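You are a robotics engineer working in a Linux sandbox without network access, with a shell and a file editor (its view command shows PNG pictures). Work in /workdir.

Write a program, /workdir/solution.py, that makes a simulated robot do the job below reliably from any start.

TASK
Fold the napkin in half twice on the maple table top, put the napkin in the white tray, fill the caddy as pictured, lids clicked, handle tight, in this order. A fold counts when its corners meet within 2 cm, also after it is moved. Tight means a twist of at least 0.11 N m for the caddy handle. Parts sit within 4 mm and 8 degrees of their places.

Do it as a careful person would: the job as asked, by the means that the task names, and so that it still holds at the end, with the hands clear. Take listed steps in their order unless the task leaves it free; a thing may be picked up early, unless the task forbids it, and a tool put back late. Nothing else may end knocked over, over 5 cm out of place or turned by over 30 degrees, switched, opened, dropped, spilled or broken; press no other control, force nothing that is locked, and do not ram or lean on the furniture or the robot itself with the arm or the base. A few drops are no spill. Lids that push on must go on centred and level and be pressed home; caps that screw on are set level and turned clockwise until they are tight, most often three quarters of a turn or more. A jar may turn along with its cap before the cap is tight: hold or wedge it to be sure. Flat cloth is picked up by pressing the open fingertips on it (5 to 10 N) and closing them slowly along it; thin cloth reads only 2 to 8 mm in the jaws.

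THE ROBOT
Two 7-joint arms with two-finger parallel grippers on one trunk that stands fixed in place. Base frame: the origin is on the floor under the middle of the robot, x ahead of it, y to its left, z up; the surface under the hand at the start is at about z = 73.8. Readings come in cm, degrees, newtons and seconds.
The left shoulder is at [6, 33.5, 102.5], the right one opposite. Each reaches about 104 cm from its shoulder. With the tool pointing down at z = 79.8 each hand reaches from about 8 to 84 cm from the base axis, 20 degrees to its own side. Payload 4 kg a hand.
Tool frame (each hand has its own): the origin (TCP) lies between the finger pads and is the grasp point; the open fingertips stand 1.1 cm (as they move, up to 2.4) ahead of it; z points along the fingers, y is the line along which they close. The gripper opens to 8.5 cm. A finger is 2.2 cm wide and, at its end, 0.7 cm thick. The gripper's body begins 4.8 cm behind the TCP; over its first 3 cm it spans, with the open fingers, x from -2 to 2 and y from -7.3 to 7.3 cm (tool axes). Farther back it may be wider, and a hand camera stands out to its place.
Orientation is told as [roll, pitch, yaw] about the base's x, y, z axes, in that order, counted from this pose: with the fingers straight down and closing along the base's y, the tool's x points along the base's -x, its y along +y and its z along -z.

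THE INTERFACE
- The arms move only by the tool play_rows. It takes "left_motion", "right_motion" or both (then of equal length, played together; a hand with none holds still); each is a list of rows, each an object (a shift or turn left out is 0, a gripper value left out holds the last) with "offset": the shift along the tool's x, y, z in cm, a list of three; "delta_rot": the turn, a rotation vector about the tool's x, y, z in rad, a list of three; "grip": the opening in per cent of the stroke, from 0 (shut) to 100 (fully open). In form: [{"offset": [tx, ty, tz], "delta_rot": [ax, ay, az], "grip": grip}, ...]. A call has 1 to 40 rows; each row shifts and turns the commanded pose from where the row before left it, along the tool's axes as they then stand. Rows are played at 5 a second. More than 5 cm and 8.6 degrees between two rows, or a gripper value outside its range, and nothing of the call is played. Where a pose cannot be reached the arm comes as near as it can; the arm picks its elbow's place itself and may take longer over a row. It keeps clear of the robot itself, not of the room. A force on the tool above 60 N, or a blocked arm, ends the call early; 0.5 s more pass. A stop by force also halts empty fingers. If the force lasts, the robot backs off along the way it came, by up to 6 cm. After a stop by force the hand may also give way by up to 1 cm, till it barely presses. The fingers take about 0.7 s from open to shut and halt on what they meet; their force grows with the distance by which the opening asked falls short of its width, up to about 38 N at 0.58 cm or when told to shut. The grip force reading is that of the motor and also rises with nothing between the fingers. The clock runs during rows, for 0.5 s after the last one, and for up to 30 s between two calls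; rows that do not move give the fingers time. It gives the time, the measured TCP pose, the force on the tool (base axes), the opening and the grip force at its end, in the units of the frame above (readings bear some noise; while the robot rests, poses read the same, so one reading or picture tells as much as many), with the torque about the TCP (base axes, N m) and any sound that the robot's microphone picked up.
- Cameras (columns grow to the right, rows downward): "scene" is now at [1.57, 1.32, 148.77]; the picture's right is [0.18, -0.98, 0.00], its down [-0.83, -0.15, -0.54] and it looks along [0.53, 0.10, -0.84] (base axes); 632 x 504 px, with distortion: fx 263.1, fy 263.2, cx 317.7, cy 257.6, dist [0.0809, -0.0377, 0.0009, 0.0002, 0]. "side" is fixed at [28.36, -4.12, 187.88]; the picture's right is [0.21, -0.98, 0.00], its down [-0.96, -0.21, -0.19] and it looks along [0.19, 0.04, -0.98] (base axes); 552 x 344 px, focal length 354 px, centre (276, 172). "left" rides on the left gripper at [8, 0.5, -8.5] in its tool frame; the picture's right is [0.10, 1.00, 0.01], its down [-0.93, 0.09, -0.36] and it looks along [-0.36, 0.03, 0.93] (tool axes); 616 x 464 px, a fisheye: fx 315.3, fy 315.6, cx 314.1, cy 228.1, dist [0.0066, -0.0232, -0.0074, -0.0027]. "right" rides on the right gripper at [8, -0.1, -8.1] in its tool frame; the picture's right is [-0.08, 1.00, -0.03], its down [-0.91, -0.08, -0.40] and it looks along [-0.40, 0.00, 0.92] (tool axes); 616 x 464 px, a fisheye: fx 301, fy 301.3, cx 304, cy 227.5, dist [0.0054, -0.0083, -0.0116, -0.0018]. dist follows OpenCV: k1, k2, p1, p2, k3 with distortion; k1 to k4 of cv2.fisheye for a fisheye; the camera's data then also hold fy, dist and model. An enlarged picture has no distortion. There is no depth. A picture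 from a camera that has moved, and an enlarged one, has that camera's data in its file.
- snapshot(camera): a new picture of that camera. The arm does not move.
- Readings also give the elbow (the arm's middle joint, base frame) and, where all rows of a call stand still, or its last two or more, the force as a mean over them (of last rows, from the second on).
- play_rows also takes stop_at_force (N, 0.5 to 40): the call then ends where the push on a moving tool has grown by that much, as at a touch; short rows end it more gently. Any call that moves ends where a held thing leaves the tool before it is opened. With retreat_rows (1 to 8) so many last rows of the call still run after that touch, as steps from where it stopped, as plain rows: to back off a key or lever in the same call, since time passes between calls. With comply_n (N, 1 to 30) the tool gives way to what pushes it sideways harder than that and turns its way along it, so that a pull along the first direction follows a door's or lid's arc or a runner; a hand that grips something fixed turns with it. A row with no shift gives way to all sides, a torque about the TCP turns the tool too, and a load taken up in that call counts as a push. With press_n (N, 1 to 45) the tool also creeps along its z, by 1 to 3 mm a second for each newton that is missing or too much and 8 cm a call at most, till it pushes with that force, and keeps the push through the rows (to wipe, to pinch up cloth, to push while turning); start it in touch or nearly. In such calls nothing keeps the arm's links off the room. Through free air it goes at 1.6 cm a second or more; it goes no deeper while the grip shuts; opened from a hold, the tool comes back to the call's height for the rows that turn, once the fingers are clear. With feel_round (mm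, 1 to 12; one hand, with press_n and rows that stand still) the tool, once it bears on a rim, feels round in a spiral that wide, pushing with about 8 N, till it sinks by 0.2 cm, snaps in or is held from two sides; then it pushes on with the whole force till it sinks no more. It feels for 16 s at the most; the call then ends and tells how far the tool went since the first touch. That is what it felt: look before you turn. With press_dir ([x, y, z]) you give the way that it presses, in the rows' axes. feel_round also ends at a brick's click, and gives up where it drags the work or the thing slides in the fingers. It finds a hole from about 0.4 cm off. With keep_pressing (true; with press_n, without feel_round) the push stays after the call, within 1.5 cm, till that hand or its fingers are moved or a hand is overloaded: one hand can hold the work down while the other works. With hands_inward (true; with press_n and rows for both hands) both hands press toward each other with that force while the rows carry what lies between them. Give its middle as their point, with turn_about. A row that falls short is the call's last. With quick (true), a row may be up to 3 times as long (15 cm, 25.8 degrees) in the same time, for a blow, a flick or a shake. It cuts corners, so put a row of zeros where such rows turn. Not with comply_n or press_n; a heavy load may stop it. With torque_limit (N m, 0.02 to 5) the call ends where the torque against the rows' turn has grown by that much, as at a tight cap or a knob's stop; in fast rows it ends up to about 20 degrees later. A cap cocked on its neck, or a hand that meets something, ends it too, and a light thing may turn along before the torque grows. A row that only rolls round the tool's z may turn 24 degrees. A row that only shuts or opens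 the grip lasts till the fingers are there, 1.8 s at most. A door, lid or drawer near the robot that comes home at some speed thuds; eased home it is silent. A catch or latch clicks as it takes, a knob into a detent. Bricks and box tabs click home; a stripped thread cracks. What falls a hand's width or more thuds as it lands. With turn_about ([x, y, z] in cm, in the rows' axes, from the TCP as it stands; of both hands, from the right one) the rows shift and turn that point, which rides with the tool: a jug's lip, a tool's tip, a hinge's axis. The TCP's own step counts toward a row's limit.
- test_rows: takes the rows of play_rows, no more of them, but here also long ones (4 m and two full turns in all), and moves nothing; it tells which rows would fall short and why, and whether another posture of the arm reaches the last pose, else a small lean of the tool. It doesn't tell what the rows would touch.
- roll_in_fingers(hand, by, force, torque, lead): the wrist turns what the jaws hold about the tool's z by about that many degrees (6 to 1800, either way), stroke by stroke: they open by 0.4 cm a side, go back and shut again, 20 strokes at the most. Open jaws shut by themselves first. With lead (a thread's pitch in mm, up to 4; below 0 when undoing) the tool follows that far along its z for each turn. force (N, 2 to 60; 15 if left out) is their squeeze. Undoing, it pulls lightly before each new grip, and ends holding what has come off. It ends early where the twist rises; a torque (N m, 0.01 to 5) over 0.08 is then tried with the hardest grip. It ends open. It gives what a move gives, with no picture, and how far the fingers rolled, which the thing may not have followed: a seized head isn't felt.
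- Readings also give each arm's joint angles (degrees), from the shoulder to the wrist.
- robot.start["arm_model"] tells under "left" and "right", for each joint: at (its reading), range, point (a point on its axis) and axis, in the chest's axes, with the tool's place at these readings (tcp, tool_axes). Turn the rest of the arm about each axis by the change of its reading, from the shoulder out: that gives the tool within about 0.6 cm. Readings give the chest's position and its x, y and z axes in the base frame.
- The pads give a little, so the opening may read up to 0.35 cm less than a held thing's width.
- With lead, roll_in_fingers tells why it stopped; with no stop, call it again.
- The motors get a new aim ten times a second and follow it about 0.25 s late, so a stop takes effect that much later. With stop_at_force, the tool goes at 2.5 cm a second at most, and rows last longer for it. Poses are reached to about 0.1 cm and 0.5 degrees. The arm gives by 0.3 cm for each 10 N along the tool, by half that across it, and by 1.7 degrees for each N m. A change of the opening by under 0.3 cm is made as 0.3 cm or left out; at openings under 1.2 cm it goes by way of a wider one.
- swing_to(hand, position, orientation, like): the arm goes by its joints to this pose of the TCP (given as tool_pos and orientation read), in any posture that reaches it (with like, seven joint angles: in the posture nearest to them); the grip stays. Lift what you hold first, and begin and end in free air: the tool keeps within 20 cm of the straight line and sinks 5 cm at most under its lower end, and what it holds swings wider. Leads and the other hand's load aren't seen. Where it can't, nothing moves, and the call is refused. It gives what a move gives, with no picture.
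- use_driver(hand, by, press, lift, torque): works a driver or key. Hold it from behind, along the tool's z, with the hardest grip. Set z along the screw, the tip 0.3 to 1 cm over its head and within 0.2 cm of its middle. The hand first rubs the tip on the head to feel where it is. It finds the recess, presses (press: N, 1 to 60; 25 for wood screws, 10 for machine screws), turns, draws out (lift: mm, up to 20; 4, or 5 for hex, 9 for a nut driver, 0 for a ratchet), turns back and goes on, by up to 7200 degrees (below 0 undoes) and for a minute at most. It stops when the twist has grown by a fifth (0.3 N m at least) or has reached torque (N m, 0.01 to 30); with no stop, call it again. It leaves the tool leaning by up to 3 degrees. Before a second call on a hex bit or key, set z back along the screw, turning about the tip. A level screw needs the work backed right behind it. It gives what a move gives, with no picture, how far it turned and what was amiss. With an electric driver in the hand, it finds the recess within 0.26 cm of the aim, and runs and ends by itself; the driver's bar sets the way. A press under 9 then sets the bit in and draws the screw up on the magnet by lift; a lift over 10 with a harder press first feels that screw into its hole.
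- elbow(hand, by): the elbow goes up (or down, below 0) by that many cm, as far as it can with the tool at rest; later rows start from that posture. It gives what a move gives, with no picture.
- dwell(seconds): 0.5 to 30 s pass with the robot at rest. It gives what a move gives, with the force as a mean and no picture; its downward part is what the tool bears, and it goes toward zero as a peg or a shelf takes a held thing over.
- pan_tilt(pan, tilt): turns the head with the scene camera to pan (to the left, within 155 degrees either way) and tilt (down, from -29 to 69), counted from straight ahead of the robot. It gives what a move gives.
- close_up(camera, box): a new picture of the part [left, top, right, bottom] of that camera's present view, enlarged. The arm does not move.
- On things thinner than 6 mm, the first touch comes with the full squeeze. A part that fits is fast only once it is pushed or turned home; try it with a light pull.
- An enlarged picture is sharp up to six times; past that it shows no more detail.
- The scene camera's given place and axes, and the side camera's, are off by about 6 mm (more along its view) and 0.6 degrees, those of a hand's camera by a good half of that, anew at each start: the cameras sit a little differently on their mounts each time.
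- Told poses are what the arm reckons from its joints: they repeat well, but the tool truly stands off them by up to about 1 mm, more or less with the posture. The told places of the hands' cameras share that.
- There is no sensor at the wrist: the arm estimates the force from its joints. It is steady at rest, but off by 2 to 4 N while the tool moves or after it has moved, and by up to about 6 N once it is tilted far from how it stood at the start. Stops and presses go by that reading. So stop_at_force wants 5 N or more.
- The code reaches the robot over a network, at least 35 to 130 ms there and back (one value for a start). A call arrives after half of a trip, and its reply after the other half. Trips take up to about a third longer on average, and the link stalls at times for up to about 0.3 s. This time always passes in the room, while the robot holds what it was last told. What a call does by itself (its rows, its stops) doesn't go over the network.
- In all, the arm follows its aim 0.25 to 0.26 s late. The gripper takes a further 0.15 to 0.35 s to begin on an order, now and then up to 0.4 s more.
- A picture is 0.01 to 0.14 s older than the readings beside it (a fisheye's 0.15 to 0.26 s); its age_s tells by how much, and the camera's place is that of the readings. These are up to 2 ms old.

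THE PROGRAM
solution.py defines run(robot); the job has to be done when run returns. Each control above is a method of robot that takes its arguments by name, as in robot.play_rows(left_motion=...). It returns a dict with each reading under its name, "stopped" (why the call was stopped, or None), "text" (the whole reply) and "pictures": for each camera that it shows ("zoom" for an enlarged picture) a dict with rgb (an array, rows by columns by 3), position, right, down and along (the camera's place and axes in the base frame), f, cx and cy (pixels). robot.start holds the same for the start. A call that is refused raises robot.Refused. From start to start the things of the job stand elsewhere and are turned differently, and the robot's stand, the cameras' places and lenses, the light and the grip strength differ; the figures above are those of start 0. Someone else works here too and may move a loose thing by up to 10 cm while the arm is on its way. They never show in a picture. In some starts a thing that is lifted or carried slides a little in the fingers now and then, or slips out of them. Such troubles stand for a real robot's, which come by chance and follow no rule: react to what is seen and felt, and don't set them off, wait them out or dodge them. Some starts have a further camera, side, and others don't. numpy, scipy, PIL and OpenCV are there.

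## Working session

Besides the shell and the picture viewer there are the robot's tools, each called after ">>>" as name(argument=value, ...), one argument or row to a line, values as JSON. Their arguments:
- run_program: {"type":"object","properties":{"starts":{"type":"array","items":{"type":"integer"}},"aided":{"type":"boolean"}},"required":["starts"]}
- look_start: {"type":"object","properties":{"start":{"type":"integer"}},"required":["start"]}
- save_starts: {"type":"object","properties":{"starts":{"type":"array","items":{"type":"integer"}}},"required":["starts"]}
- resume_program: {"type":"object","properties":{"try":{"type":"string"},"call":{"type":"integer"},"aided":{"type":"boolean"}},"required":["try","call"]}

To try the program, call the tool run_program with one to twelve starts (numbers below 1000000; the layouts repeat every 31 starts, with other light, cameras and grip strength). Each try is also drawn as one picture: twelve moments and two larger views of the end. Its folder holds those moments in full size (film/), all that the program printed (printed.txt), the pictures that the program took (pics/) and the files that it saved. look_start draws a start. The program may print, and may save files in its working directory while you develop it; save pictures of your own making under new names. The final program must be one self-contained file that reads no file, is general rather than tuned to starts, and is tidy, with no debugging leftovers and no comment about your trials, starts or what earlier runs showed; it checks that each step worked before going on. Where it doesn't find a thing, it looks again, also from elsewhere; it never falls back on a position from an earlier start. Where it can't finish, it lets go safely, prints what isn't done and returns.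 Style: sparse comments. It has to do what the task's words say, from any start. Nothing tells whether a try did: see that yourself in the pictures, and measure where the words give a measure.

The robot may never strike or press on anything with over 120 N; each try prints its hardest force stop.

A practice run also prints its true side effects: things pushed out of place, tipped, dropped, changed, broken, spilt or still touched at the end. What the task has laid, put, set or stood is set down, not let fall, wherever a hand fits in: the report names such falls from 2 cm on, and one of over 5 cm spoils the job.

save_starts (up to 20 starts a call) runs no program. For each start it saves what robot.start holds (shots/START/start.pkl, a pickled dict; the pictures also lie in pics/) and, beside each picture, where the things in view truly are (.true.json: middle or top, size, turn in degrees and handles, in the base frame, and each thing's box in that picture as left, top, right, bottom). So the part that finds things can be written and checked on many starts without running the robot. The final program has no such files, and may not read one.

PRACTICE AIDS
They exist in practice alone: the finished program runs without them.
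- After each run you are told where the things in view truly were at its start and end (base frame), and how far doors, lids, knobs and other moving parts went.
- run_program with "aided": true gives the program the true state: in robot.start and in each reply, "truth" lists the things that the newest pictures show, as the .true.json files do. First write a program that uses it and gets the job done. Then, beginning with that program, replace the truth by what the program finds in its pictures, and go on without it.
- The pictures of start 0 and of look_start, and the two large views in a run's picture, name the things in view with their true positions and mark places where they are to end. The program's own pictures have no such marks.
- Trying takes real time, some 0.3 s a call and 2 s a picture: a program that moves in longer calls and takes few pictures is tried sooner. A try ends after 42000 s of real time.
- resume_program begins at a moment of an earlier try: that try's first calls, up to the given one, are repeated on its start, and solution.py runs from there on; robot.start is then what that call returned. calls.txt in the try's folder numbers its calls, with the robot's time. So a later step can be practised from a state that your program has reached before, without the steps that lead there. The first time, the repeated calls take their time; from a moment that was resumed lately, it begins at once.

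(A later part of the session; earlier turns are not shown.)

```bash
cd /workdir && sed -n 1,595p src/i_napkin.py
```

```text
FREE_LENGTH, WHOLE_HEM = 26.4, 30.6
BACK_ARCH = [(18, 8.5), (13, 10.7), (10, 10.7), (7, 9.3), (3.5, 6.5), (0.3, 2.8), (0.3, 0.6), (-0.8, 0.6)]
SCOOP_GAP, STRIP_WIDTH, TRAIL_TURN = 6., 15.7, 85.
RUB = [(0, 0, 1.2), (0.4, 0, 1.8), (-0.4, -0.1, 2.3), (0.4, -0.2, 2.7), (-0.3, -0.1, 2.9), (0, 0.1, 2.9)]
ARCH = [(0.02, 3.8), (0.08, 6.8), (0.17, 9.3), (0.29, 11.2), (0.42, 12.2), (0.55, 12), (0.68, 10.4), (0.81, 7.8), (0.92, 4.8),
        (0.98, 2.6), (1, 1.4)]

Pinch = collections.namedtuple('Pinch', 'xy closing gap force anchored')
Hold = collections.namedtuple('Hold', 'worth pinch inward side', defaults=[0])
Takeup = collections.namedtuple('Takeup', 'cost pinches stances')
Track = collections.namedtuple('Track', 'cost poses lag')
Station = collections.namedtuple('Station', 'xy height yaw span pitch tilt slant')


class Missed(Trouble):
    """A pinch came up empty."""


class Slipped(Trouble):
    """A hand lost the cloth."""


def hand_room(first, second, gaps=(0, 0)):
    """The room between the two hands for each pairing of their poses."""
    a, b = (np.array([pos + hand_balls(gap)[:, :3] @ R.T for *_, pos, R in poses]) for poses, gap in zip((first, second), gaps))
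    radii = hand_balls(0)[:, 3]
    return (np.linalg.norm(a[:, None, :, None] - b[None, :, None], axis=-1) - radii - radii[:, None]).min((2, 3))


def crowding(arms, options, gaps, apart=15):
    """A cost for each pairing of the two arms' stances, for hands or forearms that come too near each other."""
    a, b = (np.array([np.linspace(arm.shoulder, pos - WRIST * R[:, 2], 16) for _, pos, R in stances])
            for arm, stances in zip(arms, options))
    forearms = np.linalg.norm(a[:, None, :, None] - b[None, :, None], axis=-1).min((2, 3))
    return 30 * np.maximum(0, 3 - hand_room(*options, gaps)) + 12 * np.maximum(0, apart - forearms)


def holds_cloth(arm):
    return 0.08 <= arm.gap < 2.5


def closing_rows(arm, pinch):
    """Rows that close the fingers slowly; an anchored pinch leaves the finger on its closing side in place."""
    count = max(1, int(arm.gap / 0.5))
    step = arm.axes.T @ at(way(pinch.closing), 0) * pinch.anchored * arm.gap / 2 / count
    gaps = np.linspace(min(arm.gap, STROKE), 0, count + 1)[1:]
    rows = [{'grip': 100 * gap / STROKE, 'offset': (step * bool(i) + [0.01 * (-1) ** i, 0, 0]).tolist()}
            for i, gap in enumerate([*gaps, 0.])]
    return [{}, *rows, {'grip': 0}]


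def extend(tracks, goals, speed):
    """Add equally many poses to each arm's track, up to its goal."""
    count = max(len(arm.path(*goal, tracks[arm][-1], speed)) for arm, goal in goals.items())
    for arm, goal in goals.items():
        tracks[arm] += arm.path(*goal, tracks[arm][-1], rows=count)


class Draper:
    """Pinches the cloth with one hand or both, carries it and lays it down.

    A station gives the point between the hands, the way they face, their distance, their forward lean,
    how much higher the left one is and what share they keep of the lean with which they pinched.
    """

    def __init__(self, site):
        self.site, self.bot = site, site.bot
        self.held, self.grips, self.leans, self.steady, self.blocked_at = {}, {}, {}, [], []
        self.station = self.stuck = None

    def pinch_stances(self, arm, pinch, spins, goal):
        site = self.site
        yaws, leans = tilted([pinch.closing + 90, pinch.closing - 90], range(-50, 51, 5))
        points = at(pinch.xy, site.table.z) + np.outer(1.1 * np.abs(tool(yaws, leans)[:, 2, 0]), UP)
        stances, stroke = [], at(way(pinch.closing), 0) * pinch.anchored * pinch.gap / 2
        for cost, pos, R in site.stances(arm, points, tip_reach(pinch.gap), yaws, leans, pinch.gap, ['napkin']):
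            roll = np.abs(arm.roll_of(pos, R) + spins - wrap(arm.bearing(goal) - arm.bearing(pos, R))).max()
            overreach = max(0, arm.stretch(pos + stroke, R) - STRETCH + 1)
            stances.append(Stance(cost + 3 * max(0, roll - 135) + 30 * overreach, pos, R))
        return stances

    def plan(self, pinches, goal, spin=0.):
        """The best stances for these hands' pinches. Two hands are to end side by side at the goal, one turned by spin."""
        arms, turns = self.bot.arms, np.array([-45, TRAIL_TURN])
        if all(arm in pinches or arm in self.held for arm in arms):
            left, right = (pinches[arm].xy if arm in pinches else arm.tip[:2] for arm in arms)
            spin, turns = wrap(self.site.table.yaw + 90 - heading(left - right)), np.zeros(1)
        options = [self.pinch_stances(arm, pinches[arm], spin - arm.side * turns, goal) if arm in pinches
                   else [Stance(0, arm.pos, arm.axes)] for arm in arms]
        costs = np.add.outer(*([stance.cost for stance in stances] for stances in options))
        costs += crowding(arms, options, [pinches.get(arm, arm).gap for arm in arms])
        best = np.unravel_index(costs.argmin(), costs.shape)
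        is_first = len(pinches) + len(self.held) == 1
        excess = max(norm(goal - arm.shoulder[:2]) for arm in pinches) - 55 if is_first else abs(spin) - 95
        return Takeup(costs.min() + 2 * max(0, excess), pinches,
                      {arm: stances[i] for arm, stances, i in zip(arms, options, best) if arm in pinches})

    def pleat(self, plan):
        """Press the fingertips on the cloth and close them slowly."""
        site = self.site
        for arm, (_, pos, R) in plan.stances.items():
            aside = 3 * arm.side * site.table.leftward * (len(plan.stances) - 1)
            site.travel(arm, arm.within_reach(pos + at(aside, 9), R), R, plan.pinches[arm].gap)
            arm.raise_elbow()
        for height in (6, 0.5):
            self.bot.move_both({arm: (pos + height * UP, R) for arm, (_, pos, R) in plan.stances.items()}, speed=1.5)
        force = max(pinch.force for pinch in plan.pinches.values())
        for _ in range(5):
            if not self.bot.play({arm: closing_rows(arm, pinch) for arm, pinch in plan.pinches.items()}, press_n=force):
                break

    def pinch(self, plan, facing=None):
        self.pleat(plan)
        self.hold(plan, facing)

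    def hold(self, plan, facing=None):
        log('pinched', round(plan.cost), [(arm.name, self.site.table.local(p.xy).round(1).tolist(), arm.gap) for arm, p in plan.pinches.items()])  # DEV
        if not all(holds_cloth(arm) for arm in plan.stances):
            self.let_go(plan.stances)
            raise Missed('the fingers did not catch the napkin')
        self.steady = list(self.held)
        self.take_station([*self.held, *plan.stances], facing)
        is_hem = np.hypot(self.station.span, self.station.tilt) < NAPKIN + 2
        self.held = {arm: turn(UP, 45 * arm.side * is_hem) @ self.grips[arm] for arm in self.steady}
        self.station, self.leans = self.station._replace(slant=1.), {}
        for arm in plan.stances:
            yaw, lean = yaw_and_lean(arm.axes)
            self.leans[arm] = lean * (len(plan.stances) == 1)
            axes = tool(yaw, lean - self.leans[arm])
            self.held[arm] = turn(UP, -self.station.yaw) @ axes
            self.grips[arm] = turn(UP, -(self.station.yaw + 45 * arm.side if facing is None else facing)) @ axes

    def take_station(self, arms, facing):
        tips = np.array([arm.tip for arm in self.bot.arms if arm in arms]) - self.site.table.z * UP
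        middle, across = tips.mean(0), tips[0] - tips[-1]
        yaw = heading(across) - 90 if len(tips) == 2 else facing
        self.station = Station(middle[:2], middle[2], yaw, norm(across[:2]), 0., across[2], 0.)

    def check_hold(self):
        empty = [arm for arm in self.held if not holds_cloth(arm)]
        if empty:
            log('slipped', [arm.name for arm in empty])  # DEV
            self.let_go(empty)
            raise Slipped('the napkin slipped out of the fingers')

    def pose(self, arm, station):
        """A hand's pose at a station. Hands that are close together lean apart.

        A hand that has to lean forward while it drags stays back by the cloth that wraps round its fingertips.
        """
        site, outward = self.site, arm.side * way(station.yaw + 90)
        xy, posts = station.xy + station.span / 2 * outward, site.posts(['napkin'])
        below = posts[np.linalg.norm(posts[:, :2] - xy, axis=1) < posts[:, 2] + 1.8, 3]
        height = max([station.height + arm.side * station.tilt / 2, *below + 1.2])
        yaw = site.table.yaw if arm in self.steady else station.yaw
        pitches, banks = (np.ravel(v) for v in np.meshgrid(np.arange(min(-60, station.pitch), 62, 2), range(-40, 41, 5)))
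        swings = Rotation.from_euler('xyz', np.c_[banks, -pitches, np.full(len(banks), yaw)], degrees=True).as_matrix()
        yaws, leans = yaw_and_lean(swings @ self.held[arm])
        leans = leans + station.slant * self.leans.get(arm, 0)
        wrapped = np.maximum(0, pitches) * -station.pitch / 500 * (len(self.held) == 2)
        tips = at(xy, site.level(height)) - np.outer(wrapped, at(way(yaw), 0))
        stances = site.stances(arm, tips, tip_reach(0), yaws, leans, 0, ['napkin'])
        costs = [stance.cost for stance in stances] + 1.5 * np.abs(pitches - station.pitch) + 2.5 * np.abs(banks)
        if len(self.held) == 2:
            costs += 5 * np.maximum(0, np.interp(station.span, [16, 24, 30], [25, 5, -40]) + leans @ outward)
        return stances[costs.argmin()][1:]

    def carry(self, *changes, speed=2.5):
        """Pass through stations, each given by what differs from the one before."""
        poses = {arm: [(arm.pos, arm.axes)] for arm in self.held}
        for change in changes:
            start, end = self.station, self.station._replace(**change)
            end = end._replace(yaw=start.yaw + wrap(end.yaw - start.yaw))
            legs = int(abs(end.yaw - start.yaw) / 15) + 1
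            for share in np.arange(1, legs + 1) / legs:
                self.station = Station(*(a + share * (b - a) for a, b in zip(start, end)))
                extend(poses, {arm: self.pose(arm, self.station) for arm in self.held}, speed)
        if len(poses) == 2:
            self.keep_apart(poses)
        self.follow(poses)

    def keep_apart(self, tracks):
        """If the hands would meet on their way, the one that has held the cloth longer lets go."""
        room = np.diag(hand_room(*tracks.values()))
        if room.min() < min(-1.1, room[0] - 0.5):
            log('hands would meet', room.round(1))  # DEV
            self.let_go(list(tracks)[:1])
            raise Slipped('the hands hold the napkin too close together')

    def follow(self, tracks):
        """Cloth that settles in the fingers can stop a move; it then goes on from where it is."""
        for _ in range(4):
            stopped = self.bot.play({arm: arm.rows(track[1:]) for arm, track in tracks.items()})
            self.check_hold()
            if 'left the tool' not in (stopped or ''):
                break
            done = np.argmin(sum(np.array([norm(pos - arm.pos) for pos, _ in track]) for arm, track in tracks.items()))
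            rest, tracks = tracks, {arm: [(arm.pos, arm.axes)] for arm in tracks}
            extend(tracks, {arm: track[done] for arm, track in rest.items()}, 2)
            tracks = {arm: track + rest[arm][done + 1:] for arm, track in tracks.items()}
        log('carried', [(arm.name, round(norm(arm.pos - t[-1][0]), 1), round(angle_between(arm.axes, t[-1][1]))) for arm, t in tracks.items()]) if any(norm(arm.pos - t[-1][0]) > 1.5 for arm, t in tracks.items()) else 0  # DEV
        amiss = {arm: max(norm(arm.pos - track[-1][0]), angle_between(arm.axes, track[-1][1]) / 9) for arm, track in tracks.items()}
        if max(amiss.values()) > 5:
            self.take_station(self.held, self.station.yaw)
            self.stuck = max(tracks, key=lambda arm: angle_between(arm.axes, tracks[arm][-1][1]) + 3 * amiss[arm])
            raise Trouble('the arms cannot carry the napkin that way')

    def stretch(self, most):
        """Draw the left hand away until the resting right hand feels the cloth pull."""
        left, right = self.bot.arms
        apart, rest = unit(left.tip - right.tip), right.force
        for _ in range(10):
            pull, left_over = (right.force - rest) @ apart, most - norm(left.tip - right.tip)
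            if pull > 0.6 or left_over < 0.2:
                break
            if left_over > 3:
                left.shift(apart * left_over, speed=0.3, stop_at_force=5)
            else:
                left.shift(apart * 0.3)
        log('stretched %.1f -> %.1f pull %.1f' % (self.station.span, norm(left.tip - right.tip), pull), _)  # DEV
        if pull > 2:
            left.shift(apart * (1 - pull) / 12)
        self.station = self.station._replace(xy=(left.tip + right.tip)[:2] / 2, span=norm((left.tip - right.tip)[:2]))

    def shake(self):
        """Swing the hanging cloth from side to side, which throws open its turned edges."""
        swings = 8 * np.sin(np.arange(1, 17) * np.pi / 2)
        path = np.outer([*swings, 0, 0, 0], at(self.site.table.leftward, 0))
        self.bot.play({arm: arm.rows([(arm.pos + step, arm.axes) for step in path]) for arm in self.held}, quick=True)
        self.check_hold()

    def hang(self, side, length, depth=-5):
        """Lift the cloth and let it hang down before the table's front edge.

        A single hand turns the face that it has pinched toward the robot, so that this face comes to lie uppermost again.
        """
        table, start = self.site.table, self.station
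        yaw = table.yaw - TRAIL_TURN * sum(arm.side for arm in self.held)
        low = max(start.height, 4 + abs(start.tilt) / 2)
        swung = bool(self.steady) * 0.6 * wrap(table.yaw - start.yaw)
        self.carry(dict(height=low, span=max(0, start.span - 0.3)), speed=1)
        apart = np.hypot(start.span, start.tilt)
        span = min(NAPKIN, max(self.station.span, min(24, apart - 1), apart - 4))
        near = table.spot(10, side)
        self.carry(dict(height=max(low, length / 2), yaw=start.yaw + swung, xy=0.6 * start.xy + 0.4 * near, tilt=0.7 * start.tilt,
                        pitch=0, slant=0.5 * start.slant),
                   dict(height=length, yaw=yaw, xy=near, tilt=0, span=span, slant=0),
                   dict(height=length + 1, xy=table.spot(depth, side)))

    def drag_in(self, side, depth, height=4.5):
        """Draw the hanging cloth over the table's edge, which keeps its end from folding under."""
        table = self.site.table
        self.carry(dict(xy=table.spot(-5, side), height=height + 0.5))
        self.carry(dict(xy=table.spot(0, side), height=height, pitch=-10),
                   dict(xy=table.spot(6, side), height=height + 1, pitch=-25),
                   dict(xy=table.spot(depth, side), height=height, pitch=-30), speed=1.5)

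    def drop_hem(self):
        """Loosen the grip, then open the outer fingers only, so that the hem falls over the table's edge."""
        bot, inward, gaps = self.bot, at(self.site.table.inward, 0), np.linspace(2, 4, 3)
< truncated lines 263-338 >
... tip_reach(SCOOP_GAP), yaws, leans, SCOOP_GAP, ['napkin'], way(headings).T * 58)
        starts = np.array([self.run_up(pos, R) for _, pos, R in stances])
        room = self.site.clearance(starts, tool(yaws, leans), SCOOP_GAP, ['napkin'])
        crouch = np.array([[CROUCH - arm.stretch(p + 4 * UP, R) for p in (pos, start)] for (_, pos, R), start in zip(stances, starts)])
        costs = [stance.cost for stance in stances] + np.maximum(0, crouch) @ (80, 30)
        costs += 0.3 * (splay + np.abs(roll)) + 80 * np.maximum(0, 0.5 - room) + 20 * np.maximum(0, STAND_FRONT + 7 - starts[:, 0])
        return stances[costs.argmin()]._replace(cost=costs.min())

    @staticmethod
    def run_up(pos, R):
        return pos - at(6 * unit(R[:2, 2]), 0)

    def footprint(self):
        return self.corner + list(itertools.product(np.linspace(0, self.LENGTH, 17), range(0, 17, 2))) @ self.frame

    def cost(self):
        cramp = max(0, 2.5 - self.site.room_at(self.footprint(), ['napkin']).min())
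        return self.stance().cost + 25 * cramp + 15 * sum(max(0, 5 - norm(self.corner - xy)) for xy in self.draper.blocked_at)

    def claims(self):
        """The room that the hand and the cloth need here, as balls."""
        (_, pos, R), hand = self.stance(), hand_balls(SCOOP_GAP)
        return np.vstack([np.c_[origin + hand[:, :3] @ R.T, hand[:, 3] + 1] for origin in (pos, self.run_up(pos, R))]
                         + [(*xy, self.site.table.z, 2.) for xy in self.footprint()])

    def reach_beneath(self, pos, R):
        arm, site, before = self.arm, self.site, self.run_up(pos, R)
        poses = site.route(arm, before + 4.5 * UP, R, SCOOP_GAP)
        arm.play(arm.rows(poses[:len(poses) // 2 + 1], SCOOP_GAP))
        arm.raise_elbow()
        site.travel(arm, before + 4.5 * UP, R, SCOOP_GAP)
        stopped = any(all(arm.move(goal, R, speed=1, settle=2, stop_at_force=force) for force in (10, 15, 20))
                      for goal in (before, pos))
        if stopped or norm(arm.pos - pos) > 0.8:
            arm.move(at(before, arm.pos[2]), R, speed=1)
            arm.move(before + 4.5 * UP, R)
            raise Trouble('the hand met something on its way beneath the corners')

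    def take(self):
        """Lift the corners on the lower finger, rubbing along the hem so that they flatten on it, and close."""
        arm, site = self.arm, self.site
        _, pos, R = self.stance()
        try:
            self.reach_beneath(pos, R)
        except Trouble:
            self.draper.blocked_at.append(self.corner)
            raise
        track = {arm: [(pos, R)]}
        for ahead, inward, up in RUB:
            extend(track, {arm: (pos + at(ahead * self.frame[0] + inward * site.table.inward, up), R)}, 0.6)
        arm.play(arm.rows(track[arm]))
        corners(site, 'beneath')  # DEV
        gaps = np.linspace(SCOOP_GAP, 0, 9)
        poses = [(arm.pos - R @ [0, arm.side * (SCOOP_GAP - gap) / 2, tip_reach(gap) - tip_reach(SCOOP_GAP)], R) for gap in gaps]
        arm.play(arm.rows(poses, [*gaps[1:], 0]) + [{'grip': 0}])
        corners(site, 'taken %.1f,%.1f,%.1f:' % (*site.table.local(arm.tip), arm.tip[2] - site.table.z))  # DEV
        if not self.THICKNESS < arm.gap < 2.5:
            self.release([arm])
            raise Missed('the fingers did not catch all of the overhanging corners')
        arm.shift(1.2 * UP, speed=0.6)

    def release(self, arms, forward=np.zeros(3)):
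        """Draw the fingers off the cloth's end, which then falls forward."""
        self.draper.held = {}
        self.bot.play({arm: [{'grip': min(100, 15 + 12 * arm.gap)}] for arm in arms})
        steps = {arm: forward * max(0, 2.8 + 4 * arm.axes[:, 2] @ forward) - 4 * arm.axes[:, 2] for arm in arms}
        tracks = {arm: arm.path(arm.within_reach(arm.pos + step, arm.axes), rows=6) for arm, step in steps.items()}
        self.bot.play({arm: arm.rows(track, np.linspace(2, 4.5, 6)) for arm, track in tracks.items()})
        self.bot.move_both({arm: (arm.within_reach(arm.pos + 6 * UP, arm.axes), None) for arm in arms})


class Turner(Overhang):
    """Turns the overhanging end of the once folded napkin over onto the other end."""

    LENGTH, THICKNESS, SKEW, OVERHANG, BITE = NAPKIN, 0.175, 9., 2.9, 2.3
    LEAN, DRIFT, CORNER_DROP, CREASE_DROP = 50., (-0.8, 0.95), (-3.2, -0.25), (-2.4, STRIP_WIDTH - 1.6)

    def side_hems(self):
        """Where the side hems pass while the first fold is made."""
        return self.corner + list(itertools.product((0, NAPKIN), range(0, 31, 2))) @ np.array([self.frame[0], self.site.table.inward])

    def landing_strain(self):
        yaws, leans = np.full(8, self.yaw - 90 * self.arm.side), np.linspace((-13, 10), (-13, 45), 8) @ self.frame
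        axes, tip = tool(yaws, leans), at(self.corner + (NAPKIN - 3, 1) @ self.frame, self.site.level(1.4))
        return self.arm.strain(tip - tip_reach(0) * axes[..., 2], axes, yaws).min()

    def cost(self):
        ends = {self.arm: (NAPKIN - 3, 1), self.arm.other: (NAPKIN - 4, STRIP_WIDTH)}
        far = sum(max(0, norm(self.corner + end @ self.frame - arm.shoulder[:2]) - 66) for arm, end in ends.items())
        tight = max(0, 2 - self.site.room_at(self.side_hems(), ['napkin', 'tray', 'caddy']).min())
        pinch, goal = self.crease_hold()
        hold = min(stance.cost for stance in self.draper.pinch_stances(self.arm.other, pinch, np.zeros(1), goal))
        far += max(0, norm(goal - self.arm.other.shoulder[:2]) - 55)
        return super().cost() + self.landing_strain() + hold + 2 * far + 40 * tight

    def claims(self):
        return np.vstack([super().claims()] + [(*xy, self.site.table.z, 2.) for xy in self.side_hems()])

    def crease_hold(self):
        pinch = Pinch(self.corner + (1.75, STRIP_WIDTH - 0.8) @ self.frame, self.yaw, 4.7, 10, True)
        return pinch, pinch.xy + 26 * self.frame[0]

    def carry(self, goals):
        """Move both hands' fingertips over an arch to their goals, leaning back more and more."""
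        site, arms = self.site, self.bot.arms
        tracks = {arm: [(arm.pos, arm.axes)] for arm in arms}
        tweaks = np.array(list(itertools.product(range(-15, 16, 5), repeat=2)))
        for share, height in ARCH:
            options, costs = [], []
            for arm in arms:
                yaw, lean = yaw_and_lean(arm.axes)
                tip = at(arm.tip[:2] + share * (goals[arm] - arm.tip[:2]), site.level(height))
                yaws = np.full(len(tweaks), yaw + min(1, 2 * share) * wrap(self.yaw + 90 - yaw, 180))
                lean = lean + share * (((-40, 15) if arm is self.arm else (-self.LEAN, 0)) @ self.frame - lean)
                leans = yaw_and_lean(tracks[arm][-1][1])[1] + tweaks
                options.append(site.stances(arm, tip, tip_reach(0), yaws, leans, 3 * share, ['napkin'], lean))
                costs.append([stance.cost for stance in options[-1]])
            costs = np.add.outer(*costs) + crowding(arms, options, (0, 0), 0)
            best = np.unravel_index(costs.argmin(), costs.shape)
            extend(tracks, {arm: stances[i][1:] for arm, stances, i in zip(arms, options, best)}, 1.8)
        log('arc', round(costs.min()), [(self.frame @ yaw_and_lean(t[-1][1])[1]).round().tolist() for t in tracks.values()])  # DEV
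        self.draper.follow(tracks)

    def outer_corners(self, near):
        """The two points of the outline that stand out most near the far corner; plies that lie apart leave a notch between."""
        spots = self.site.cloth.spots
        spots = spots[np.linalg.norm(spots - near, axis=1).argsort()[:1000]]
        ends = spots[(spots @ self.frame.T @ way(np.array([-21, -79, -50]))).argmax(0)]
        notch = np.linalg.norm(spots[:, None] - np.linspace(*ends[:2], 9), axis=2).min(0).max()
        return ends[:2] if notch > 0.15 else ends[[2, 2]]

    def turn_over(self, target):
        """Gives where the corners lay that are now covered."""
        arm, other, target = self.arm, self.arm.other, target + self.DRIFT @ self.frame
        self.take()
        bites = {arm: np.add(self.CORNER_DROP, (0, (arm.tip[:2] - self.corner) @ self.frame[1])), other: self.CREASE_DROP}
        arm.shift(at(1.1 * self.frame[1], 0))
        try:
            pinch, goal = self.crease_hold()
            self.draper.pleat(self.draper.plan({other: pinch}, goal))
            self.draper.held = dict.fromkeys(self.bot.arms, TOOL_DOWN)
            self.draper.check_hold()
            self.site.look_at_cloth(target + (-6, 6) @ self.frame, 13)
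            log('pull'); snapshot(self.site)  # DEV
            lower = self.outer_corners(target)
            if norm(lower.mean(0) - target) < 2:
                target = lower.mean(0)
            with contextlib.suppress(Trouble):
                self.carry({hand: target + bite @ self.frame for hand, bite in bites.items()})
            corners(self.site, 'over')  # DEV
        finally:
            self.release([hand for hand in self.bot.arms if hand.gap < 2.5])
        return lower - lower.mean(0) + target


class Tower(Overhang):
    """Tows the twice folded napkin by its four corners over the rim into the tray.

    It follows like a trailer whose axle lies a little behind its middle.
    """

    LENGTH, THICKNESS, SKEW, OVERHANG, BITE = NAPKIN / 2, 0.255, 25., 3.7, 2.8
    MIDDLE, AXLE = 11.3, 16.

    def bends(self, first, last, way_in):
        """The corners' places and headings along two arcs of these radii and the line that joins them, or None."""
        facing = self.yaw - 135
        hubs = self.corner - spun((self.AXLE, first), facing), self.site.tray.xy - spun((self.AXLE - self.MIDDLE, last), way_in)
        slant = (last - first) / norm(hubs[1] - hubs[0])
        if abs(slant) > 1:
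            return None
        straight = facing - (facing - heading(hubs[1] - hubs[0]) - np.degrees(np.arcsin(slant))) % 360
        yaws = np.linspace(facing, straight, 9), np.linspace(straight, straight - (straight - way_in) % np.copysign(360, last), 9)
        arcs = [hub + spun((self.AXLE, radius), arc).T for hub, radius, arc in zip(hubs, (first, last), yaws)]
        spots = np.vstack(arcs)
        walked = np.r_[0, np.cumsum(np.linalg.norm(np.diff(spots, axis=0), axis=1))]
        steps = np.linspace(0, walked[-1], int(walked[-1] / 2))
        return np.array([np.interp(steps, walked, values) for values in (*spots.T, np.hstack(yaws))]).T

    def outlines(self, poses):
        """Points round the napkin at each pose; the first four lie on its leading edges."""
        offsets = self.MIDDLE * np.array([(-1, 1), (-1, -1), (-0.6, 0.6), (-0.6, -0.6), (-1.5, 0.5), (-1.5, -0.5), (-2, 0), (0, 0)])
        return np.stack([poses[:, :2] + spun(offset, poses[:, 2]).T for offset in offsets], 1)

    def snags(self, poses):
        """A cost for edges that would tuck under: they may meet nothing but the tray, and that only after the corners."""
        site, outlines = self.site, self.outlines(poses)
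        outside = np.cumsum(site.in_tray(poses[:, :2], -0.5)) == 0
        room = min(site.room_at(outlines, ['napkin', 'tray']).min(), site.room_at(outlines[outside, :4], ['napkin']).min(initial=9))
        overhang = -site.table.local(outlines)[..., 0].min()
        return 40 * max(0, 1.5 - room) + 4 * max(0, 4 - room) + 8 * max(0, overhang - 4)

    def landing(self, grip, pose):
        """The cost of holding the corners at a pose, and how far the hand then best lags behind their turn."""
        (yaw, lean), options = yaw_and_lean(grip), []
        tip = at(pose[:2] - 3 * way(pose[2]), self.site.level(1.8))
        for lag in range(0, 91, 30):
            spin = pose[2] - self.yaw + 135 + lag
            leans = np.outer(np.arange(-35, 46, 10), way(heading(lean) + spin))
            stance = self.site.stance(self.arm, tip, tip_reach(0), np.full(len(leans), yaw + spin), leans, 3., ['napkin'], leans[-1])
            options.append((stance.cost + 0.5 * lag, lag))
        return min(options)

    def track(self):
        tracks, grip = [], self.stance().axes
        for way_in in self.site.tray.yaw + np.arange(45, 360, 90):
            strain, lag = self.landing(grip, at(self.site.tray.xy + self.MIDDLE * way(way_in), way_in))
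            for first, last in itertools.product((1, 4, 8), (-22, -14, 14, 22)):
                poses = self.bends(first, last, way_in)
                if poses is not None:
                    effort = 1.5 * len(poses) + 0.2 * np.abs(np.diff(poses[:, 2])).sum() + 10 / first + 200 / abs(last)
                    tracks.append(Track(strain + effort + self.snags(poses), poses, lag))
        return min(tracks, key=lambda track: track.cost)

    def cost(self):
        return super().cost() + self.track.cost

    def claims(self):
        return np.vstack([super().claims()] + [(*xy, self.site.table.z, 2.) for xy in np.vstack(self.outlines(self.track.poses))])

    def tow(self):
        arm, draper, (_, poses, lag) = self.arm, self.draper, self.track
        self.take()
        yaw, lean = yaw_and_lean(arm.axes)
        draper.take_station([arm], heading(-lean))
        draper.station = draper.station._replace(pitch=-norm(lean))
        draper.held, draper.steady = {arm: tool(yaw - draper.station.yaw)}, []
        spins = poses[:, 2] - poses[0, 2]
        spots = poses[:, :2] + spun(arm.tip[:2] - self.corner, spins).T
        raised = np.minimum(1, np.cumsum(self.site.in_tray(spots, 7.)) / 2)
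        yaws = draper.station.yaw + spins + lag * np.cumsum(raised) / raised.sum()
        pitches = 15 * raised - np.maximum(60, norm(lean) - 5 * np.arange(len(spots)))
        log('track', round(_), lag, self.site.table.local(spots[[0, len(spots) // 2, -1]]).round().tolist(), spins[[len(spots) // 2, -1]].round())  # DEV
        try:
            self.pursue(spots, yaws, pitches, np.r_[raised[:-2], 0.6, 0.2])
        finally:
            self.release([arm], at(way(poses[-1, 2]), 0))

    def pursue(self, spots, yaws, pitches, raised):
        """Pass along the track and watch the tray. If it moves, follow it, and higher, in case the cloth has caught its rim."""
        site, tray, done, rise = self.site, self.site.tray, 0, 2.7
        for _ in range(16):
            stations = [dict(xy=xy, yaw=yaw, pitch=pitch, height=1.3 + rise * up + max(0, -60 - pitch) / 8)
                        for xy, yaw, pitch, up in zip(spots, yaws, pitches, raised)]
            self.draper.carry(*stations[done:done + 3], speed=1.2)
            done += 3
            site.look_at_tray()
            if norm(site.tray.xy - tray.xy) > 1.5:
                log('tray moved', site.tray.xy - tray.xy, done, len(spots))  # DEV
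                spots, tray, rise = spots + site.tray.xy - tray.xy, site.tray, min(rise + 2, 7)
                done = min(np.linalg.norm(spots - self.arm.tip[:2], axis=1).argmin() + 2, len(spots) - 1)
            if done >= len(spots):
                break


class Folder:
    """Spreads the napkin, folds it twice and lays it in the tray."""
```

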